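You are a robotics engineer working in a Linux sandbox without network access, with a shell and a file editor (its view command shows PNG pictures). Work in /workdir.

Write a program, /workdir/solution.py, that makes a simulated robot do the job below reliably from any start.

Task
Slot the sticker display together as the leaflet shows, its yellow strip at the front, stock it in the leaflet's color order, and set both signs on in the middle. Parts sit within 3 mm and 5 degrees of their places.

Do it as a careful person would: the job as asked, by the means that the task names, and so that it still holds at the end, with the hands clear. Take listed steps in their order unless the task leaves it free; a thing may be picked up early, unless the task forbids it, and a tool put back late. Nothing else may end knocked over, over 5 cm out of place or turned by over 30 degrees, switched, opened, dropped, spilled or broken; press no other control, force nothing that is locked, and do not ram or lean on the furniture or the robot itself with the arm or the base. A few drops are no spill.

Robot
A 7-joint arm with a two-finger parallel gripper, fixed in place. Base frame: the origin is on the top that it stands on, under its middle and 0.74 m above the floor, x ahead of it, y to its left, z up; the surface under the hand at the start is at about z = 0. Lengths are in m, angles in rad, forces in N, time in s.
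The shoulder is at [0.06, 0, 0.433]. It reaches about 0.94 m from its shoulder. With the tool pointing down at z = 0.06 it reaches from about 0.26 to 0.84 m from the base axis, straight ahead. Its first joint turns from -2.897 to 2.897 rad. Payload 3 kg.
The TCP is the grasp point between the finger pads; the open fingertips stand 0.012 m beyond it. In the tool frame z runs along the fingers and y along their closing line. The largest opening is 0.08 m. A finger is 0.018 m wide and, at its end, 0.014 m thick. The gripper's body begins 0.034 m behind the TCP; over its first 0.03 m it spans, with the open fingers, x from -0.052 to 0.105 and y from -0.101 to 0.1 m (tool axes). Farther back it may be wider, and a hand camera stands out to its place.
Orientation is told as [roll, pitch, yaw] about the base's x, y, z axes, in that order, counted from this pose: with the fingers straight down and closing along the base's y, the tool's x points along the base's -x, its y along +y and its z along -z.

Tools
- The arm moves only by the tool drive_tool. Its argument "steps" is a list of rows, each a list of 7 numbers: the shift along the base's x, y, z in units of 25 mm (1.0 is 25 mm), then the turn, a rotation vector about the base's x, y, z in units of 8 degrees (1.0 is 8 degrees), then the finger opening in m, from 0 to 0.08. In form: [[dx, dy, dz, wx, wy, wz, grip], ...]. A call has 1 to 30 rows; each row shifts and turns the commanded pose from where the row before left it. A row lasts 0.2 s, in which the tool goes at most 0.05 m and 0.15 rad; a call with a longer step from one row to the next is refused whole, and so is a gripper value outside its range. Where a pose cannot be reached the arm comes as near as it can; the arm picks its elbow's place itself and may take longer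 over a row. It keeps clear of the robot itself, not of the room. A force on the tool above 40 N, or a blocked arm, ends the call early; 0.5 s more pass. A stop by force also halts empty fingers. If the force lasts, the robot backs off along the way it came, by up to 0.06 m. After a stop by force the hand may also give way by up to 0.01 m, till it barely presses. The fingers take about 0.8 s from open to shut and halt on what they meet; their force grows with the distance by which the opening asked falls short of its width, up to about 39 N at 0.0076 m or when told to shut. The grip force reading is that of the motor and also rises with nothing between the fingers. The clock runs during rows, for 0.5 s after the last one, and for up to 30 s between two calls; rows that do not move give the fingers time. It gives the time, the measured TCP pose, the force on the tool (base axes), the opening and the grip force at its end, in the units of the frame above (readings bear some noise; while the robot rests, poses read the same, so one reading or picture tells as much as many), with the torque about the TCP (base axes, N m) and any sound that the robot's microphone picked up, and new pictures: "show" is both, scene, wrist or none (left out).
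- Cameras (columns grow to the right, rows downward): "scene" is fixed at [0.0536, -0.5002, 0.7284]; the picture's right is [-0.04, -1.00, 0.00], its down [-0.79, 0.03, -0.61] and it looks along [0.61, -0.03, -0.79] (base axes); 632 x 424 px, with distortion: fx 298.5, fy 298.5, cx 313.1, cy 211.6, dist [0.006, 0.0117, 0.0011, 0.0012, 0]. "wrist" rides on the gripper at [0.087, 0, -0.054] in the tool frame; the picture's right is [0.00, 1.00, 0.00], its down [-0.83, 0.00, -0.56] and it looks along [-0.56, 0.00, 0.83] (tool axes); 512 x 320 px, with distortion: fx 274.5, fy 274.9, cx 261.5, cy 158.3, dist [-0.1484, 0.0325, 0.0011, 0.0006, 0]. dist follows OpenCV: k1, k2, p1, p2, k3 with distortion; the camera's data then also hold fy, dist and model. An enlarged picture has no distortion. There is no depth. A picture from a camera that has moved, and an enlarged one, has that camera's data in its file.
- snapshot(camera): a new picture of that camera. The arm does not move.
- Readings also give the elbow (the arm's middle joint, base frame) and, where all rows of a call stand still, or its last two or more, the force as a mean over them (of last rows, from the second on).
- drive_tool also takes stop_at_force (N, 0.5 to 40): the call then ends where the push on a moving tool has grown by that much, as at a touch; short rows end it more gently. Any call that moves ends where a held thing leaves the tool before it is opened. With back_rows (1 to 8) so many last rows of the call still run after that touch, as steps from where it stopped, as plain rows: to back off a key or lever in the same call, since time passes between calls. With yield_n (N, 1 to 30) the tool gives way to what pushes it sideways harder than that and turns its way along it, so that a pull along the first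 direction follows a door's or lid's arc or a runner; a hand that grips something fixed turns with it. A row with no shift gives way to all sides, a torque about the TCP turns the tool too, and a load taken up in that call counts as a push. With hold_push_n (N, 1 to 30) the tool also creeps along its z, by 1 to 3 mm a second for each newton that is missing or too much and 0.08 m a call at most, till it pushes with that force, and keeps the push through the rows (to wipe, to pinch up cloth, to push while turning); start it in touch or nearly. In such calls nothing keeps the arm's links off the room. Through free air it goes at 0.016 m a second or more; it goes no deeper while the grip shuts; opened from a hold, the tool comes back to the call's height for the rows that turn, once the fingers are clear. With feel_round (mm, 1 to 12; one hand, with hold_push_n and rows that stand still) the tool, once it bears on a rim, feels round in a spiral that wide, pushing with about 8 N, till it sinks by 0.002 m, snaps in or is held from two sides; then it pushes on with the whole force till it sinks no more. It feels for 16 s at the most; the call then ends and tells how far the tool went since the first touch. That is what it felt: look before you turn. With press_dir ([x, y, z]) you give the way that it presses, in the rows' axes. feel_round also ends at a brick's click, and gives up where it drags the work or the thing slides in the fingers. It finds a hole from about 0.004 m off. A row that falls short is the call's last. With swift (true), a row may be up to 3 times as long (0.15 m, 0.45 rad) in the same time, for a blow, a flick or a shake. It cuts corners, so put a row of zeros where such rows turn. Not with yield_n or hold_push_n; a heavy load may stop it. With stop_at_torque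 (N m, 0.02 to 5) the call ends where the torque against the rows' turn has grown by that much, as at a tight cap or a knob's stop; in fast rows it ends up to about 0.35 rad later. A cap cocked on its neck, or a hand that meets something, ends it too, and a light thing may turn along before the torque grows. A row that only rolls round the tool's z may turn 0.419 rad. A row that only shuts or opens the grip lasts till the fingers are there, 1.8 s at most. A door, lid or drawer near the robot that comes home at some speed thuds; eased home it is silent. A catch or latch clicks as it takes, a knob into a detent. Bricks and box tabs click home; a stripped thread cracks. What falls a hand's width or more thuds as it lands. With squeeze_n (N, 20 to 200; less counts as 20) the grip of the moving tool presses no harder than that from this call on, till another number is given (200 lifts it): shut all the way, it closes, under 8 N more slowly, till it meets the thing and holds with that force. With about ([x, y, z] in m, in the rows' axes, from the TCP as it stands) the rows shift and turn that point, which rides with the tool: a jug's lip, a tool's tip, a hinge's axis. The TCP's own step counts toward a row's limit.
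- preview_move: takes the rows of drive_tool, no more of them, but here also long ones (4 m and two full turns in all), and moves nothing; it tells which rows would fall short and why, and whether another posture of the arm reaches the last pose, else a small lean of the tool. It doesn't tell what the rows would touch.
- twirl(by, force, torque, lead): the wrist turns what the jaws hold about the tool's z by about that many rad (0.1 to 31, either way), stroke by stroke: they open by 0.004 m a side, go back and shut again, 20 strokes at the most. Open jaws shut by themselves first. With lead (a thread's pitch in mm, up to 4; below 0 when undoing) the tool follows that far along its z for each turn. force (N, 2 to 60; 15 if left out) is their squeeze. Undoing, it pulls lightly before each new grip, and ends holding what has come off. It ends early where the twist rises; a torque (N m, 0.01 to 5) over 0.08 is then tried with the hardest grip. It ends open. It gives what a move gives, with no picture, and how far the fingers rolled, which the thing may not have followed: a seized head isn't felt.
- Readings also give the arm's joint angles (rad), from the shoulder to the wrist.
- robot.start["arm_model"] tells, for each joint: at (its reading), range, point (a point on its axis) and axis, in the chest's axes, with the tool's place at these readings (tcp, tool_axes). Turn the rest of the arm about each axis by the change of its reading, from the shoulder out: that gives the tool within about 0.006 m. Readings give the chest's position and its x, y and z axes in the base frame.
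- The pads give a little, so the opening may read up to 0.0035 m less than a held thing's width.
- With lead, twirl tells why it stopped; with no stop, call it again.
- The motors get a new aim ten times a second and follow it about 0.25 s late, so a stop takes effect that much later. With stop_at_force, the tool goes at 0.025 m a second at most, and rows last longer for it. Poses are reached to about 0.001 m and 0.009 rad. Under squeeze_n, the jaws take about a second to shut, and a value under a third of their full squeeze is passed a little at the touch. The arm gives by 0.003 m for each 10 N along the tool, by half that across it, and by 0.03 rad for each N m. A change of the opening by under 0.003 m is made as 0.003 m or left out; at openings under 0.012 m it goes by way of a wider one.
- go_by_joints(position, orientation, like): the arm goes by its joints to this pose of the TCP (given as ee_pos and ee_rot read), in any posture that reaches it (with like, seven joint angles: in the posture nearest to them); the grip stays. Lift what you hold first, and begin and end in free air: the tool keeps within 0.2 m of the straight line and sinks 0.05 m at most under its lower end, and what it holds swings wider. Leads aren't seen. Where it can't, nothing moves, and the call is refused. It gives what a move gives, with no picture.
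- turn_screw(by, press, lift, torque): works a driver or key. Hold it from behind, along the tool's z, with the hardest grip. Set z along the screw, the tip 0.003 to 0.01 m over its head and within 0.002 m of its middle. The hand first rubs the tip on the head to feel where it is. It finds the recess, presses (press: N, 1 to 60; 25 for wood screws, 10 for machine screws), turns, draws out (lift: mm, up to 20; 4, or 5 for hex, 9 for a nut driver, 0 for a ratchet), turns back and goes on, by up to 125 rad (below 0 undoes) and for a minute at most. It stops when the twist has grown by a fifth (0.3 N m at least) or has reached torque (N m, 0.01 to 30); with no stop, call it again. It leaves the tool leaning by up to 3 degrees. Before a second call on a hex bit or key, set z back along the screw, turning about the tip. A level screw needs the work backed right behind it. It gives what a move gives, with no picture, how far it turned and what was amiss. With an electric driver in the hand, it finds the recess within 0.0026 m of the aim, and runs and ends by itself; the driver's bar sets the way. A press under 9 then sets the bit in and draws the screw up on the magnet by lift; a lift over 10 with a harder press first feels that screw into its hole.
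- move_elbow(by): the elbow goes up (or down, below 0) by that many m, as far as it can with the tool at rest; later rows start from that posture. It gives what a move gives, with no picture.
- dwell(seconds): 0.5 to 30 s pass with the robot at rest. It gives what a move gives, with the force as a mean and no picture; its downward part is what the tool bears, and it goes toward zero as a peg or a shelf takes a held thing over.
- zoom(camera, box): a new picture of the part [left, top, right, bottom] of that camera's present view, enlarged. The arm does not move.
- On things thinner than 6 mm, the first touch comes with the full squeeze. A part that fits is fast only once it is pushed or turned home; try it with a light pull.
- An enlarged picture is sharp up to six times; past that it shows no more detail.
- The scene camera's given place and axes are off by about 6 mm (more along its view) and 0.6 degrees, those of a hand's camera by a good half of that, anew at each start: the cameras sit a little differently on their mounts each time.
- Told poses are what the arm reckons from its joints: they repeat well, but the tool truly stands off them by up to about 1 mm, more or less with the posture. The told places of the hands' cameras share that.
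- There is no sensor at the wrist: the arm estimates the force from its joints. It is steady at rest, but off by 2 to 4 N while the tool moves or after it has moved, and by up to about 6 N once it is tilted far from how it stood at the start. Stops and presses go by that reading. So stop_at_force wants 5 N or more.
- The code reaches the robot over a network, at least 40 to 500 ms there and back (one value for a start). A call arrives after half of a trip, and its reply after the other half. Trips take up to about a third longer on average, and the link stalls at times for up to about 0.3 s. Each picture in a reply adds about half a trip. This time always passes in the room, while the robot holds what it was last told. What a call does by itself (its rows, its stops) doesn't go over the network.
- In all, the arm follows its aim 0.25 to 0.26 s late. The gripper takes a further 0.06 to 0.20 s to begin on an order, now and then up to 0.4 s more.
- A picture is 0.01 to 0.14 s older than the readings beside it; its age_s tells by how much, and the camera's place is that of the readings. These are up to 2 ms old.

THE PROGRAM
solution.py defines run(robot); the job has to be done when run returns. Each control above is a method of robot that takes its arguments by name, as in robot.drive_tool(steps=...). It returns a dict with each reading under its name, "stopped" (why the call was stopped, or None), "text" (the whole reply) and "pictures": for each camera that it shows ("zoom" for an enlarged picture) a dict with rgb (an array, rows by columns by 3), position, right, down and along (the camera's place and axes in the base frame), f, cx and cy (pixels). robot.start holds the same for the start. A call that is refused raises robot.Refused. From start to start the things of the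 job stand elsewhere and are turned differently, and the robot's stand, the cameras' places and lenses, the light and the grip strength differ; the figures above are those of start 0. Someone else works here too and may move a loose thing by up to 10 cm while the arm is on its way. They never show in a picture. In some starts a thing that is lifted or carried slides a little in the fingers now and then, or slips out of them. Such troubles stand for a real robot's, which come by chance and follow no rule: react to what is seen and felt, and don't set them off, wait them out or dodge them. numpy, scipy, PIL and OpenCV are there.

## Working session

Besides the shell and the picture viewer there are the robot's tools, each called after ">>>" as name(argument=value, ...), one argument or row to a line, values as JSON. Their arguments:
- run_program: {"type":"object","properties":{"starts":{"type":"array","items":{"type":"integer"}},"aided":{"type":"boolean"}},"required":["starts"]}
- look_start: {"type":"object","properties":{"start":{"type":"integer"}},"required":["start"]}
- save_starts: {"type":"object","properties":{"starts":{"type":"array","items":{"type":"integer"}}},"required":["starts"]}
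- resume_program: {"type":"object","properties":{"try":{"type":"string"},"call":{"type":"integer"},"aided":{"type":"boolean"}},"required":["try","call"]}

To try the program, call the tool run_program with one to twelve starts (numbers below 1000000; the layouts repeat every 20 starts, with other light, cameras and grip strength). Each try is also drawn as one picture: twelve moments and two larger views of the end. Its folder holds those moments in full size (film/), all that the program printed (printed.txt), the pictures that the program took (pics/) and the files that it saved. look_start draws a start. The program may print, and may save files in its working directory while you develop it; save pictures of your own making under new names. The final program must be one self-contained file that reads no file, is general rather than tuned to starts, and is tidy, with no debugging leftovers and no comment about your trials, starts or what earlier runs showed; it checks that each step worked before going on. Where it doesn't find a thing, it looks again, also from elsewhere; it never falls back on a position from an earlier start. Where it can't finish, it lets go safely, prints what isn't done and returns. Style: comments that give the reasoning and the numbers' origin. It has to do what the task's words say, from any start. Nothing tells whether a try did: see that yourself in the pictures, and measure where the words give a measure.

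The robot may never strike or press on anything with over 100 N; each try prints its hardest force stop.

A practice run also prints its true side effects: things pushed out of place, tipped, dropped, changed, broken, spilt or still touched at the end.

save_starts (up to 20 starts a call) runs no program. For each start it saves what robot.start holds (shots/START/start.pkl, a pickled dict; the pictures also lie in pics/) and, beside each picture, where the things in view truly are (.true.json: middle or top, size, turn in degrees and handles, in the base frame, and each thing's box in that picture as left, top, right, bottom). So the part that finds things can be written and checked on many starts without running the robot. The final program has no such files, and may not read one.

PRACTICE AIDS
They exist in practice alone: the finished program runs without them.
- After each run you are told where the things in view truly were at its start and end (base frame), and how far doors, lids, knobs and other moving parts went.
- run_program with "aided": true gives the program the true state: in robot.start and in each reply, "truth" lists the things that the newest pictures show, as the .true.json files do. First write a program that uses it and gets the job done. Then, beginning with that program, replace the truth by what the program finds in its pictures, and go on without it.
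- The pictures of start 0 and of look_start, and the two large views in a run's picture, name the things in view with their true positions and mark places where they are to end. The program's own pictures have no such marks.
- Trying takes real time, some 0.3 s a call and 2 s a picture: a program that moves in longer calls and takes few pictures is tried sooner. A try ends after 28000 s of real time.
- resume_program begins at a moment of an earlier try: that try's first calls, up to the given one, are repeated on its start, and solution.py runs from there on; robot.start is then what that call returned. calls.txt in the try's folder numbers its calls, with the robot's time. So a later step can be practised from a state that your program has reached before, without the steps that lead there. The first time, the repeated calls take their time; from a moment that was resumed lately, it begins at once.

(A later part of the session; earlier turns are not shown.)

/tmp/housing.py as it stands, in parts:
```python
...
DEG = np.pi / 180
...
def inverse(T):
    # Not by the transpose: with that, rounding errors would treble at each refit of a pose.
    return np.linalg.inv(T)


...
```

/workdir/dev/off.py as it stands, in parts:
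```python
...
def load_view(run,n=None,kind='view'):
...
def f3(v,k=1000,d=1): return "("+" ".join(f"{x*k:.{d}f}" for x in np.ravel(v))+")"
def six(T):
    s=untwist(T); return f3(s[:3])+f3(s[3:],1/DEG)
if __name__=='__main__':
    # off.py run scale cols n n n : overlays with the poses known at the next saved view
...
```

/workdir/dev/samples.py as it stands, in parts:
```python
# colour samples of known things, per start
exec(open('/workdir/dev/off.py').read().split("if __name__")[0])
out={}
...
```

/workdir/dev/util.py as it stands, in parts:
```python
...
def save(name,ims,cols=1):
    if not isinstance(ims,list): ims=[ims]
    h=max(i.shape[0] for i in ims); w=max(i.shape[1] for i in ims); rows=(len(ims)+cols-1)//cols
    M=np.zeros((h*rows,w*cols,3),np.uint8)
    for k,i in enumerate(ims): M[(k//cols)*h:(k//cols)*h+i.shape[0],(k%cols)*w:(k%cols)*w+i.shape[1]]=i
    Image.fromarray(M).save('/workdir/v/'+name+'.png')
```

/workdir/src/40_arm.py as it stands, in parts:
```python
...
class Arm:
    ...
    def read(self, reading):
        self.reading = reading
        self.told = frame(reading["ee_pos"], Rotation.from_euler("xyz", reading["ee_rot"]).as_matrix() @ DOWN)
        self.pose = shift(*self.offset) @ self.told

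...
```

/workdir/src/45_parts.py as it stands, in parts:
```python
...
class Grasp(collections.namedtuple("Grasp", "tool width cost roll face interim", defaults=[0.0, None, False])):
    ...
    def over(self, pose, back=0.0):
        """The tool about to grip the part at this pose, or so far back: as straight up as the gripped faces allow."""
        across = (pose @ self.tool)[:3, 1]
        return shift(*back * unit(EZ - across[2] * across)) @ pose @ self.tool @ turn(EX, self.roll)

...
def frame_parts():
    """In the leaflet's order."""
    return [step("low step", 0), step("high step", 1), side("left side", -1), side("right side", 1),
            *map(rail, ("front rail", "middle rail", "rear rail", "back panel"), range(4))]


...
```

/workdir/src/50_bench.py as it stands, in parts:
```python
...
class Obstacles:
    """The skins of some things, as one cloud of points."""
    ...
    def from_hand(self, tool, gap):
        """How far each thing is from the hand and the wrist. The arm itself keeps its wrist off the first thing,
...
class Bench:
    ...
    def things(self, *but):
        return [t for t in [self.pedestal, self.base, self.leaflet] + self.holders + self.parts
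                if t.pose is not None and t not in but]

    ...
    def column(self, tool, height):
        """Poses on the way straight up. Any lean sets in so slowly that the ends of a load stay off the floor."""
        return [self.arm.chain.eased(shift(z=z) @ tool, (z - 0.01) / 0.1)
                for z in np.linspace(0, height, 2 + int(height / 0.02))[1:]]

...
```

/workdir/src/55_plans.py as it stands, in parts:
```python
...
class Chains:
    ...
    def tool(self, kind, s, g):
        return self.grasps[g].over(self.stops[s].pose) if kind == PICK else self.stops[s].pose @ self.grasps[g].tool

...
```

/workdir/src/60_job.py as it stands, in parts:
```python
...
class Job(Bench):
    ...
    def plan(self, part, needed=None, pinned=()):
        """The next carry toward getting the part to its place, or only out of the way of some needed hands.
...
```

```bash
cd /workdir && cat > /tmp/t3.py <<'E'
exec(open('/workdir/dev/off.py').read().split("if __name__")[0])
run='049_start338'
st=sorted(int(f[-7:-4]) for f in glob.glob(f'/workdir/runs/{run}/state*')); print(st)
job,_=load_view(run,110,'state')
c=job.plan(job.by['left side']); g=c.grasp
print(c.part.name,f3(g.tool[:3,3],d=0),'w %.0f open %.0f roll %.0f price %.2f room %.1f'%(g.width*1000,c.opening*1000,g.roll/DEG,c.price,c.room*1000),c.stop.kind,[b.name for b in c.blockers])
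for n in ('left side','right side'): print(n,six(inverse(job.base.pose)@job.by[n].pose))
ob=Obstacles(job.things(c.part))
near=g.over(c.part.pose,0.02)
for T in [g.over(c.part.pose),near]+job.column(near,0.06):
    for gap in (g.entry_gap,c.opening):
        r=ob.from_hand(T,gap); print(f3(T[:3,3],d=0),ob.things[r.argmin()].name,'%.1f'%(r.min()*1000),end=' | ')
    print()
ims=[]
for run,ns in (('049_start338',(99,105)),('049_start325',(170,180))):
    fs=sorted(int(f[-7:-4]) for f in glob.glob(f'/workdir/runs/{run}/view*'))
    for n in ns:
        n=min(fs,key=lambda k:abs(k-n)); job,view=load_view(run,n); im=cv2.resize(np.ascontiguousarray(view.rgb.astype(np.uint8)[::-1,::-1]),(512,320)); cv2.putText(im,f'{run} {n}',(4,14),0,0.5,(255,0,255),1); ims.append(im)
save('a',ims,2)
E
python3 /tmp/t3.py; sed -n '/^\[166/,/^\[184/p' runs/049_start325/log.txt | cut -c1-170 | head -14
```

```text
[28, 39, 68, 82, 92, 110, 115, 120, 125, 130, 135, 140, 145]
left side (31 1 85) w 26 open 33 roll 0 price 4.36 room 3.3 dump []
left side (-42.0 142.3 -7.3)(-33.3 -32.9 85.3)
right side (-109.4 137.7 -17.9)(-0.0 -0.1 89.9)
(363 -80 82) right side 3.3 | (363 -80 82) right side 4.0 | 
(363 -80 102) right side 3.3 | (363 -80 102) right side 4.0 | 
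(363 -80 117) right side 3.3 | (363 -80 117) right side 4.0 | 
(363 -80 132) right side 9.1 | (363 -80 132) right side 9.4 | 
(363 -80 147) pedestal 20.0 | (363 -80 147) pedestal 20.0 | 
(363 -80 162) pedestal 20.0 | (363 -80 162) pedestal 20.0 | 
[166  410s]   took front rail (0 13 11) w 22 open 33 gap 21.1 lean 45 roll 0 price 6.10 r 0.60  TRUE-est (-2 -1 1) tilt 90/90 yaw 0
[169  423s]   held merit 1.17 (0.5 0.1 0.4)(-0.0 -0.0 0.0) gap 21.1  TRUE-est (-1 -1 1) tilt 90/90 yaw -1
[170  426s]   lower h=6.7 off (-1.0 -1.3) F (-1 -2 1)  
[171  429s]   lower h=6.6 off (-0.6 -1.4) F (1 -2 -0)  
[173  432s]   parked at (-239 -58 72) up [-1.   0.1  0. ]
[173  432s] FRONT RAIL real 498 cpu 65 j3 0.3
[182  465s]   STUDIED front rail True [0.94, 0.14, 1.71] at (-250 26 1) up [-0.17 -0.99 -0.  ]  TRUE-est (-1 1 -0) tilt 90/90 yaw -0
[182  465s]   plan front rail cpu 2.6 front rail
[182  465s] TROUBLE in travel : there is no free way to where the hand should go
[182  465s]   RECOVER None
[184  472s] FRONT RAIL real 528 cpu 71 j3 0.9
```

View /workdir/v/a.png

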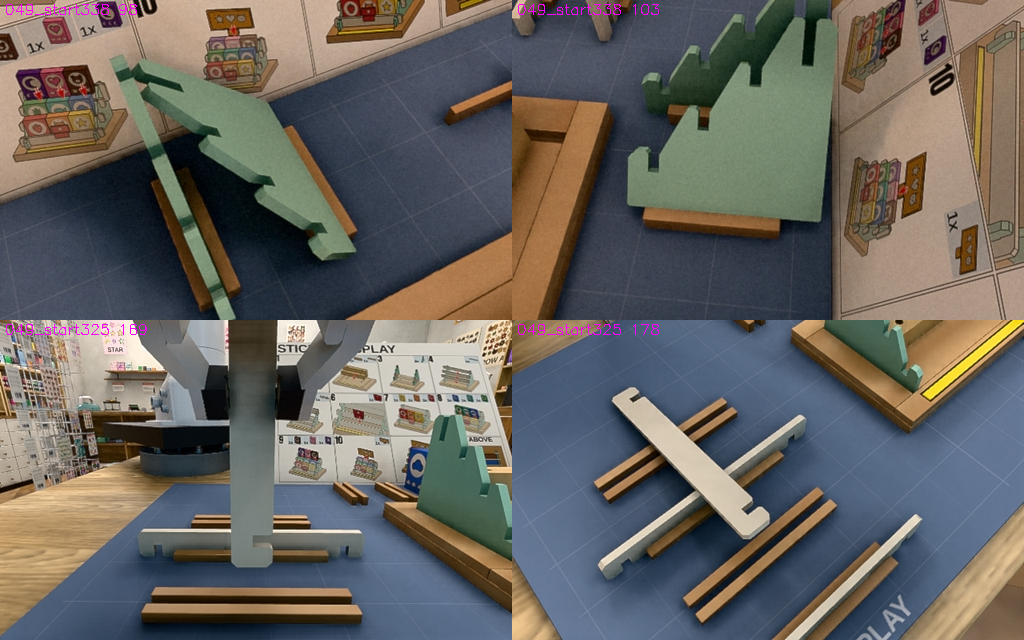

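```bash
cd /workdir; ls; wc -l src/*; cat dev/cfg.json; cat dev/after.sh; diff -r src /tmp/src_037 | head -100
```

```text
__pycache__
build.sh
dev
pics
runs
shots
solution.py
src
start0
v
   277 src/10_geometry.py
   112 src/20_kit.py
   403 src/30_vision.py
   225 src/40_arm.py
   310 src/45_parts.py
   484 src/50_bench.py
   126 src/55_plans.py
   499 src/60_job.py
  2436 total
{"real": 2700, "scene": 0, "per": {"320": {"drops": {"rail": 2, "panel": 1}, "where": [0.05, 0.85], "until": "small sign"}, "322": {"drops": {"rail": 2, "panel": 1}, "where": [0.05, 0.85], "until": "small sign"}, "325": {"drops": {"rail": 2, "panel": 1}, "where": [0.05, 0.85], "until": "small sign"}, "334": {"drops": {"rail": 2, "panel": 1}, "where": [0.05, 0.85], "until": "small sign"}, "338": {"drops": {"rail": 2, "panel": 1}, "where": [0.05, 0.85], "until": "small sign"}, "339": {"drops": {"rail": 2, "panel": 1}, "where": [0.05, 0.85], "until": "small sign"}, "323": {"drops": {"sign": 2}, "where": [0.03, 0.85], "skip": "box"}, "327": {"drops": {"sign": 2}, "where": [0.03, 0.85], "skip": "box"}, "328": {"drops": {"sign": 2}, "where": [0.03, 0.85], "skip": "box"}, "330": {"drops": {"sign": 2}, "where": [0.03, 0.85], "skip": "box"}, "331": {"drops": {"sign": 2}, "where": [0.03, 0.85], "skip": "box"}, "337": {"drops": {"sign": 2}, "where": [0.03, 0.85], "skip": "box"}}}#!/bin/bash
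# after.sh RUN lines [pattern] : log from the first loss on
grep -A400 -m1 "${3:-LOST\|DROPPED}" runs/$1/log.txt | grep -v "held merit\|last look\|unwound\|RECOVER\|  display True\|  display False share 0.[6-9]\|LOST\|slipped out\|inspect.* ok 2\| real [0-9]* cpu\|  seek.*False\|  track.*True" | sed 's/ | time_s.*//; s/ off (.*//; s/ roll 0//; s/ tilt / /' | cut -c1-150 | head -${2:-30}
diff -r src/40_arm.py /tmp/src_037/40_arm.py
26c26
<                ((-53, -17, -86), (-26, 17, -44)),               # housing behind it
---
>                ((-53, -45, -93), (-26, 45, -55)),               # housing behind it
diff -r src/45_parts.py /tmp/src_037/45_parts.py
144,146c144,145
<             for angle, roll in ((0, 0), (-25, 0), (25, 0), (0, -20), (0, 20)):
<                 grasps += [Grasp(inverse(part.pose) @ grasp.tool, grasp.width, cost + abs(roll) / 10, roll * DEG, face)
<                            for grasp in grasps_at(spot + dip(angle) * EZ, closing, width, [angle])]
---
>             grasps += [grasp._replace(tool=inverse(part.pose) @ grasp.tool, face=face) for angle in (0, -25, 25)
>                        for grasp in grasps_at(spot + dip(angle) * EZ, closing, width, [angle], cost=cost)]
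diff -r src/50_bench.py /tmp/src_037/50_bench.py
422,423d421
<             # From afar, the small sign covers too few pixels to be sure of, and what was lost may rest on something.
<             sure = merit > SURE and part.shape.size[0] > 0.04 and part.last_seen is None
424a423,424
>             # From afar, the small sign covers too few pixels to be sure of.
>             sure = merit > SURE and part.shape.size[0] > 0.04
diff -r src/55_plans.py /tmp/src_037/55_plans.py
44c44
<             prices += CARRY_PRICE * np.exp(-(((tools - mishap) / [0.5, 0.5, 0.5, 0.015]) ** 2).sum((-2, -1)))
---
>             prices += 1.5 * np.exp(-(((tools - mishap) / [0.5, 0.5, 0.5, 0.015]) ** 2).sum((-2, -1)))
diff -r src/60_job.py /tmp/src_037/60_job.py
433c433
<         """Tries till the part is in its place, or ten tries have gone wrong."""
---
>         """Tries till the part is in its place, or six tries have gone wrong."""
435,436c435,436
<         for _ in range(20):
<             if part.placed or setbacks == 10:
---
>         for _ in range(14):
>             if part.placed or setbacks == 6:
```

```bash
cd /workdir; cat src/60_job*
```

```text
# ----------------------------------------------------------------------------
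# The job
# ----------------------------------------------------------------------------

TOUCH = 6           # N; the force reading wanders by up to 4 while the arm moves
SEATED = 0.004      # half the shortest way in (a slot's 8 mm): a part that touches lower than this is home
SLID = 0.0075       # one that stops twice this low, past all rims, is home too: it has slid down between the pads
PATIENCE = 3800     # s, five times what the job takes


class Job(Bench):
    def __init__(self, robot):
        super().__init__(robot)
        self.structure, self.stock, (self.small_sign, header) = frame_parts(), boxes(), signs()
        self.small_sign.carrier, header.carrier = self.structure[4], self.structure[7]
        self.sequence = self.structure + [self.small_sign, *self.stock.values(), header]
        self.parts = list(self.sequence)

    # ---- keeping track

    def refit(self, part, view):
        """Brings a resting part's pose up to date, if the view bears that out. Returns the merit."""
        before = part.pose
        merit = refine(part, [view], self.backdrop(part), inverse(part.pose) @ frame(part.middle),
                       [0.002, 0.002, 0, 0, 0, 0.03], [0.008, 0.008, 0, 0, 0, 0.12])
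        part.pose = part.pose if merit > GOOD else before
        return merit

    def track(self, part, view, exactly=True):
        """Checks a resting part against a view. Returns whether it is there, or None if the view can't tell."""
        if not view.shows(view.project(apply(part.pose, part.shape.corners))).any():
            return None
        match, seen = agreement(part, [view], self.backdrop(part))
        if seen < 0.4:
            return None
        if match > 0.4 and not exactly or self.refit(part, view) > GOOD:
            return True
        return None if match > (0 if exactly else -0.2) else False      # from afar, blur mixes its colours

    def notice(self, view):
        """Checks the loose parts against a view: someone may have moved one, out of sight or into it."""
        for part in self.parts:
            if part.pose is None or part.placed or part is self.held:
                continue
            distance = np.linalg.norm((part.middle - self.arm.pose[:3, 3])[:2])
            there = self.track(part, view, distance < 0.13)
            # If it has been missed from here before, and was found after all, this view misleads.
            if there is False and np.linalg.norm(view.pose[:3, 3] - part.missed_from) > 0.04:
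                part.missed_from = view.pose[:3, 3]
                self.lose(part)
            elif there is None and distance < 0.25:
                if (np.linalg.norm(self.stray_colour(part, [view]) - part.middle, axis=1) < 0.13).sum() > 100:
                    self.seek(part, [view], SURE, part.stances[:1])
        for part in self.parts:
            if part.pose is None:
                self.seek(part, [view], SURE)
        self.bare.add(view, self.things())

    def make_out(self, part, views):
        """Whether these views show the part for sure, or a close look at the two largest patches of its colour."""
        if self.seek(part, views, SURE):
            return True
        spots = self.stray_colour(part, views)
        for _ in range(2):
            if len(spots) < 10:
                break
            some = spots[::1 + len(spots) // 200]
            company = np.linalg.norm(some[:, None] - some, axis=2) < 0.04
            spot = some[company[company.sum(1).argmax()]].mean(0)
            if self.study(part, spot):
                return True
            spots = spots[np.linalg.norm(spots - spot, axis=1) > 0.08]
        return False

    def find(self, part):
        """Looks round where the part was last seen, then all over the mat."""
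        part.may_lie = True
        for azimuth in (0, 120, 240) if part.last_seen is not None else ():
            view = self.look_at(part.last_seen, heading(part.last_seen) / DEG + azimuth, 75, 0.38)
            if view and self.make_out(part, [view]):
                return
        part.last_seen = None
        if not any(self.make_out(part, self.sweep(turned)) for turned in (0, 60)):
            raise Trouble(f"the {part.name} was not found")

    def sight_display(self, view=None):
        """Refits the base together with what is on it, as the arm's reckoning differs from pose to pose.
        Returns False if it had to be searched for."""
        group = [self.base] + [part for part in self.parts if part.placed]
        seats = [inverse(self.base.pose) @ thing.pose for thing in group]

        def fits(view):
            spread = [0.0015, 0.0015, 0.0005, 0.0005, 0.0005, 0.005]
            return fit(group, [view], self.backdrop(*group), self.base.pose, spread, (5, 3, 2, 2))[0] > 0.5

        if view and fits(view):
            return True
        for azimuth in (90, 30, 150):
            view = self.look_at(self.base.middle, self.facing + azimuth, 70, 0.4)
            if view and fits(view):
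                return False
            floor, resting = within(self.base.middle, 0.25, lambda points: self.level), stance(self.base.shape, UPRIGHT)
            merit, pose = search(self.base, [view] if view else [], self.backdrop(*group), [resting], floor)
            if merit > LIKELY:
                for thing, seat in zip(group, seats):
                    thing.pose = levelled(pose, self.base.pose[2, 3]) @ seat
                if fits(view):
                    return False
        raise Trouble("the display is not where it was")

    def sight_held(self, view):
        """Finds how the part sits in the fingers: it can slide and swivel between the pads, but little else."""
        part = self.held
        merit = refine(part, [view], self.backdrop(part), self.grasp,
                       [0.001, 0.0002, 0.0005, 0.003, 0.008, 0.003], [0.005, 0.0002, 0.005, 0.003, 0.08, 0.003],
                       [shift(z=-drop * MM) @ part.pose for drop in (5, 10, 15)]
                       + [self.arm.pose @ turn(EY, swivel * DEG) @ inverse(self.grasp) for swivel in (-5, 5)])
        self.grasp = inverse(part.pose) @ self.arm.pose
        return merit

    def inspect(self, part, views):
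        """Whether the views bear out that the part is in its place."""
        before = part.pose
        if refine(part, views, self.backdrop(part), frame(part.shape.middle),
                  [0.001, 0.0007, 0.0005, 0.005, 0.005, 0.01], [0.005, 0.002, 0.005, 0.05, 0.05, 0.03]) < GOOD:
            part.pose = before
            return False
        self.tell_from_twin(part, views)
        return self.sits_right(part)

    def confirm(self, part, went_well):
        """Checks a part that has just been let go. The view from above may mislead,
        so it is enough only for a part that went straight in."""
        place, views = self.nearest_place(part), []
        seat = inverse(self.base.pose) @ shift(z=place[2, 3] - part.pose[2, 3]) @ part.pose
        for azimuth in (None, 50, 130):
            view = self.snap() if azimuth is None else self.look_at(part.middle, self.facing + azimuth, 56, 0.26)
            if view and self.sight_display(view):
                views.append(view)
                part.pose = self.base.pose @ seat
                if (went_well or azimuth) and self.inspect(part, views):
                    return True
        part.in_doubt = True
        return False

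    def places(self, part):
        """The poses in which the part is in its place."""
        place = self.base.pose @ shift(*np.array(part.place) * MM)
        if part.carrier and part.carrier.placed:    # a rail has some play in its notches
            place = place @ shift(y=apply(inverse(place), apply(part.carrier.pose, part.carrier.shape.size[2] * EZ))[1])
        return [place @ turn(EZ, angle * DEG) for angle in part.turns]

    def nearest_place(self, part):
        return min(self.places(part), key=lambda place: apart(place, part.pose)[1])

    def sits_right(self, part):
        """The task allows 3 mm and 5 degrees; a fifth of that is kept for the error of the measure."""
        middle = frame(part.shape.middle)
        distance, angle = apart(self.nearest_place(part) @ middle, part.pose @ middle)
        return distance < 0.0024 and angle < 4 * DEG

    # ---- choosing what to do

    def parking(self, part, rests, needed):
        """Stops on bare mat. If the part has to make room for some hands, it may stay at those that do so."""
        def appeal(spots):
            """Easy reach, room for the hand beside the display and the leaflet, and not by the table's front edge."""
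            on_base = apply(inverse(self.base.pose), spots)
            to_leaflet = distances_to_blocks(apply(inverse(self.leaflet.pose), spots), self.leaflet.shape.bounds)
            cost = (3 * np.maximum(0, abs(np.linalg.norm(spots, axis=1) - 0.56) - 0.12)
                    + np.maximum(0, 0.21 - np.linalg.norm(on_base, axis=1)) + 2 * np.maximum(0, 0.11 - to_leaflet)
                    + 2 * np.maximum(0, -0.07 - on_base[:, 1]))
            if needed:
                nearest = np.min([np.linalg.norm((spots - tool[:3, 3])[:, :2], axis=1) for tool, _ in needed], axis=0)
                cost += 2.5 * np.maximum(0, 0.17 - nearest)
            return -0.2 * cost

        def makes_room(pose):
            points = apply(pose, part.shape.skin[::8])
            return all(distances_to_blocks(apply(inverse(tool), points), hand_blocks(gap)).min() > 0.015
                       and distances_to_wrist(points, tool).min() > 0.01 for tool, gap in needed)

        return [Stop(pose, 0.4 - 10 * merit + 0.5 * apart(pose, part.pose)[0],
                     CARRY_PRICE * (k > 0) if needed is not None and makes_room(pose) else np.inf)
                for k, resting in enumerate(rests)
                for pose, merit in self.bare.free_poses(part.shape, resting, self.things(part), appeal)]

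    def in_holders(self, part):
        """Stops on end in the empty holders, for a fallen plate. It is put there leaning, so it settles a known way."""
        poses = [turn(EZ, yaw) @ turn(axis, part.prop_lean * DEG) @ stance(part.shape, on_end)
                 for yaw, axis, on_end in itertools.product((0, np.pi), (EX, -EX), ON_END)]
        return [Stop(other.holder.pose @ pose, 0.5, np.inf, "holder") for other in self.parts for pose in poses
                if other.holder in self.holders and (other.placed or other is part)]

    def plan(self, part, needed=None, pinned=()):
        """The next carry toward getting the part to its place, or only out of the way of some needed hands.
        It may be that of a neighbour that has to make room first. None if there is no way."""
        grasps = part.grasps
        if self.held:
            grasps = [self.held_by._replace(tool=self.grasp, width=self.held_gap + 0.001, roll=0)]
        stops = [Stop(place, 0, 0, "home") for place in self.places(part)] if needed is None else []
        carry = stops and Chains(self, part, grasps, stops, []).first_carry()
        if carry and carry.price < 2 * CARRY_PRICE:     # no longer chain can be cheaper
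            return carry
        stops += self.parking(part, [UPRIGHT] if part.upright else part.rests, needed)
        if part.prop_lean and not part.upright and needed is None:
            stops += self.in_holders(part)
        carry = self.first_of_chain(part, grasps, stops, needed, pinned)
        if carry or self.held or part.upright and (needed is not None or not part.may_lie):
            return carry
        # No grasp fits it squarely as it leans there. Let go on bare mat, it will lie flat.
        # If it is propped up, the fingertips may reach lower than it does.
        raised = shift(z=np.clip(part.bottom - self.level, 0, 0.015))
        stops = [stop._replace(kind="dump", pose=raised @ stop.pose)
                 for stop in self.parking(part, [frame(axes=part.pose[:3, :3])], needed or [])]
        grasps = rough_grasps(part, self.floor(part.middle), self.base.pose[:3, 0])
        return self.first_of_chain(part, grasps, stops, needed, pinned)

    def foresee(self, part):
        """Notes whether the finished frame would leave the hand less than 5 mm to spare at this part."""
        poses = {other: other.pose for other in self.parts if other is not part}
        for other in poses:
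            other.pose = self.places(other)[0] if other in self.structure else None
        carry = part.pose is not None and self.plan(part, [], pinned=self.structure)
        part.shut_in = not (carry and carry.room > 0.005)
        for other, pose in poses.items():
            other.pose = pose

    def next_carry(self, wanted):
        """A sign that would be shut in is fetched out after the steps, once no part of the frame is in the way."""
        sign = self.small_sign
        early = sign.shut_in and sign.pose is not None and wanted in self.structure[2:] and self.plan(sign, [])
        return early if early and early.part not in self.structure else self.plan(wanted)

    def first_of_chain(self, part, grasps, stops, needed, pinned):
        """Pinned parts stay where they are: they wait for this one, or can't be moved."""
        pinned = [*pinned, part]
        while grasps and stops:
            loose = [] if self.held or len(pinned) > 3 else [p for p in self.parts if not (p.placed or p in pinned)]
            carry = Chains(self, part, grasps, stops, loose).first_carry()
            if not carry or not carry.blockers:
                return carry
            if first := self.plan(carry.blockers[0], (needed or []) + carry.hands, pinned):
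                return first
            pinned.append(carry.blockers[0])
        return None

    # ---- taking and putting

    def make_sure_of(self, part):
        if part.pose is not None and part.in_doubt:
            spot = part.middle
            if np.linalg.norm(spot - self.base.middle) < 0.15:      # what went wrong there may have moved the display
                self.sight_display()
            if not self.study(part, spot):
                part.last_seen = spot
        if part.pose is None:
            self.find(part)
        if part.in_doubt and not self.study(part, part.middle):
            raise Trouble(f"the {part.name} could not be made out")

    def approach(self, wanted):
        """Looks from above the grasp till the plan stands, and returns its first carry.
        None if the part turns out to be in its place."""
        self.unwind()
        for attempt in range(7):
            for part in self.parts:
                # What has gone from sight may now stand in the hand's way.
                if part is wanted or part.pose is None and part.last_seen is not None:
                    self.make_sure_of(part)
            if self.sits_right(wanted):
                return None
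            carry = self.next_carry(wanted)
            if carry is None:
                wanted.in_doubt = True
                raise Trouble(f"there is no way to grip the {wanted.name}")
            if carry.part.in_doubt:
                self.make_sure_of(carry.part)
                continue
            over = self.aloft(carry.grasp.over(carry.part.pose, 0.02))
            distance, angle = apart(self.arm.pose, over)
            self.arm.grip = carry.opening
            if attempt and distance < 0.03 and angle < 0.3:
                return carry
            self.travel(over)
            self.notice(self.snap())
        raise Trouble(f"the {wanted.name} does not keep still")

    def close_in(self, part, grasp):
        """Comes down till the fingertips are just over the part, and looks once more."""
        near = grasp.over(part.pose, 0.02)
        self.move(self.column(near, (self.arm.pose - near)[2, 3])[::-1] + [near], pace=0.03)
        view = self.snap()
        if agreement(part, [view], self.backdrop(part))[1] > 0.4 and self.refit(part, view) < POOR:
            part.in_doubt = True
        distance, angle = apart(near, grasp.over(part.pose, 0.02))
        if part.in_doubt or distance > 0.004 or angle > 4 * DEG:
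            raise Trouble("it is not where it was seen")

    def take(self, part, grasp):
        """Grips the part and lifts it."""
        arm, tool = self.arm, grasp.over(part.pose)
        try:
            self.move([grasp.over(part.pose, 0.015), shift(z=grasp.feel) @ tool], pace=0.005, stop_at_force=2 * TOUCH)
            if grasp.feel:
                arm.follow([shift(z=-grasp.feel) @ tool], pace=0.001, stop_at_force=TOUCH)
            arm.set_grip(0.0, squeeze_n=200 if part.firm else 20)       # no limit, or the least that the gripper offers
            if not max(grasp.width - 0.0045, 0.0006) < arm.gap < grasp.width + 0.002:
                raise Trouble(f"the fingers closed to {arm.gap / MM:.0f} mm")
        except Trouble:
            self.mishaps.append(tool)
            part.in_doubt = True
            raise
        # The pads centre the part and square it; the rest of the hand's error stays in the grasp.
        self.grasp = grasp.tool @ twist(untwist(inverse(tool) @ arm.pose) * [1, 0, 1, 0, 1, 0])
        self.held, self.held_by, self.held_gap, self.taken_from = part, grasp, arm.gap, part.pose
        part.shut_in = False
        self.move(self.column(arm.pose, 0.02), pace=0.008)
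        # What stands by itself is better put back than carried with half the pads off it.
        if not (part.holder or part.carrier):
            self.sight_held(self.snap())
            if apart(self.grasp, grasp.tool)[0] > 0.007:
                self.set_down(self.taken_from, grasp.gap)
                raise Trouble("it slid in the fingers")

    def hover(self, pose):
        """Holds the part at this pose. Returns a view of what is below, and whether it shows the part for certain."""
        arm, over = self.arm, pose @ self.grasp
        if np.linalg.norm((arm.pose - over)[:2, 3]) < 0.01 and apart(arm.pose, over)[1] < 0.2:
            self.move([shift(z=max(0, (over - arm.pose)[2, 3])) @ arm.commanded, over], pace=0.01)
        else:
            self.travel(over)
        view = self.snap()
        return view, self.sight_held(view) > POOR

    def beside(self, goal, offsets):
        """The goal, moved by these frames about its own origin and along the display's axes."""
        site = frame(goal[:3, 3], self.base.pose[:3, :3])
        return site @ offsets @ inverse(site) @ goal

    def lower(self, goal, way, aside=(0, 0, 0), landed_at=None):
        """Brings the held part down a way, so many mm aside, till it touches. If it has landed on something, it is
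        lifted off that first. Returns how far it is above the goal."""
        lift, touched = ([], []) if landed_at is None else ([shift(z=0.002) @ self.arm.commanded], [landed_at / MM])
        path = self.beside(goal, shift(*np.multiply(aside, MM)) @ way.frames(touched)) @ self.grasp
        self.arm.follow([*lift, *path], pace=0.005, stop_at_force=TOUCH)
        self.check_hold()
        return (self.held.pose - goal)[2, 3]

    def work_in(self, goal, way):
        """The tightest fits leave 0.4 mm a side, and the arm's aim has steps of 1 mm. So a part that lands on a rim
        is tried a little to one side. Returns how far it stayed above the goal: at first, and in the end."""
        aside, nudges = np.zeros(3), [sign * nudge for nudge in way.nudges for sign in (1, -1)]
        first = height = self.lower(goal, way)
        # A stop where there is no rim may be the force reading's own doing.
        tries = [aside] * int(min(abs(height / MM - rim) for rim in way.rims) > 2.5) + nudges
        while height > SEATED and tries:
            before, nudge = height, tries.pop(0)
            height = self.lower(goal, way, aside + nudge, height)
            if height < before - 0.003:     # past one rim, on to the next
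                aside, tries = aside + nudge, list(nudges)
            elif height < min(SLID, (min(way.rims) - 2.5) * MM):
                return first, 0.0
        return first, height

    def insert(self, part, goal):
        """Brings the held part home, with a look before each round of tries. Returns whether it went straight in."""
        seat = inverse(self.base.pose) @ goal
        for attempt in range(3):
            view, seen = self.hover(self.beside(self.base.pose @ seat, shift(z=0.012) @ part.way.frames()[0]))
            if not seen:
                raise Trouble("it is not seen in the fingers")
            if self.sight_display(view):
                first, last = self.work_in(self.nearest_place(part), part.way)
                if last <= SEATED:
                    return abs(first) < 0.0015 and not attempt
        self.mishaps.append(self.base.pose @ seat @ self.grasp)
        raise Trouble(f"the {part.name} does not go in")

    def set_down(self, goal, gap, way=STRAIGHT_DOWN):
        """Lowers the held part to a pose on the floor. It settles there, however it sat in the fingers."""
        part = self.held
        if not len(way.nudges):
            self.lower(goal, way)
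        elif self.work_in(goal, way)[1] > SEATED:
            self.mishaps.append(goal @ self.grasp)
            raise Trouble("it does not go into the holder")
        self.let_go(gap)
        part.pose = goal

    def let_go(self, gap):
        leaving, self.held = self.held_by.leaving(self.held.pose), None
        self.arm.set_grip(gap)
        off = leaving @ self.arm.commanded
        self.move([off] + self.column(off, 0.06), pace=0.015)

    def advance(self, wanted):
        """One carry toward getting this part into its place."""
        carry = self.approach(wanted)
        if carry is None:
            wanted.placed = True
            return
        part, grasp, goal, kind = carry.part, carry.grasp, carry.stop.pose, carry.stop.kind
        self.close_in(part, grasp)
        self.take(part, grasp)
        if kind == "home":
            went_well = self.insert(part, goal)
            self.let_go(grasp.gap)
            part.placed = self.confirm(part, went_well)
        else:
            view, seen = self.hover(shift(z=0.03) @ goal)
            self.notice(view)
            self.set_down(goal, grasp.gap, INTO_HOLDER if kind == "holder" else STRAIGHT_DOWN)
            part.in_doubt = kind != "mat" or not seen
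            if kind == "dump":      # a setback, or it might go on for ever
                raise Trouble("it cannot be gripped squarely")

    def recover(self):
        """After a step that failed: leaves the hand empty and in free air."""
        arm = self.arm
        if not self.held:
            arm.set_grip(max(arm.grip, arm.gap + 0.008, 0.0122))
        arm.follow(self.column(arm.commanded, (self.aloft(arm.pose) - arm.pose)[2, 3]), pace=0.015)
        self.check_hold()
        if self.held:
            carry = self.plan(self.held, needed=[])
            goal = carry.stop.pose if carry else self.taken_from
            self.travel(shift(z=0.03) @ goal @ self.grasp)
            self.held.in_doubt = True
            self.set_down(goal, max(self.held_gap + 0.01, 0.0122))

    def see_to(self, part):
        """Tries till the part is in its place, or ten tries have gone wrong."""
        reason, setbacks = "it does not sit right", 0
        for _ in range(20):
            if part.placed or setbacks == 10:
                break
            if self.arm.reading["time_s"] > PATIENCE:
                raise Trouble("the job takes too long")
            try:
                if self.held:
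                    self.recover()
                self.advance(part)
            except Trouble as trouble:
                reason, setbacks = str(trouble), setbacks + 1
                with contextlib.suppress(Trouble):
                    self.recover()
        if not part.placed:
            print(f"The {part.name} is given up for now: {reason}.")

    def review(self):
        """Looks the whole display over from two sides. A part in doubt gets views of its own."""
        views = [self.look_at(self.around(0, 0, 0.05), self.facing + azimuth, 56, 0.3) for azimuth in (55, 125)]
        views = [view for view in views if view and self.sight_display(view)]
        for part in self.parts:
            if part.placed and views and agreement(part, views, self.backdrop(part))[1] > 0.4:
                before = part.pose
                if self.inspect(part, views) or self.confirm(part, False):
                    continue
                if part in self.structure:      # the rest pins it by now
                    part.pose = before
                    print(f"The {part.name} may be out of its place.")
                else:
                    part.placed = False

    def prepare(self):
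        """Finds everything, and lists the parts in the order of the leaflet's steps."""
        views = self.survey()
        self.find_parts(views)
        self.foresee(self.small_sign)
        order = self.read_leaflet()
        self.sequence[9:-1] = [assign(self.stock[order[row, column]], row, column)
                               for row in range(3) for column in (2, 1, 0)]

    def assemble(self):
        for part in self.sequence:
            self.see_to(part)
            if part in self.structure and not part.placed:      # all that follows rests on it
                return
        self.review()
        for part in self.sequence:
            self.see_to(part)

    def withdraw(self):
        with contextlib.suppress(Trouble):
            self.recover()
            self.travel(self.aloft(self.arm.pose, 0.1))


def run(robot):
    job = Job(robot)
    try:
        job.prepare()
        job.assemble()
    except Trouble as trouble:
        print(f"Stopped: {trouble}.")
    job.withdraw()
    left = [part.name for part in job.sequence if not part.placed]
    print("Not in place: " + ", ".join(left) + "." if left else "The display is built, stocked and signed.")
```

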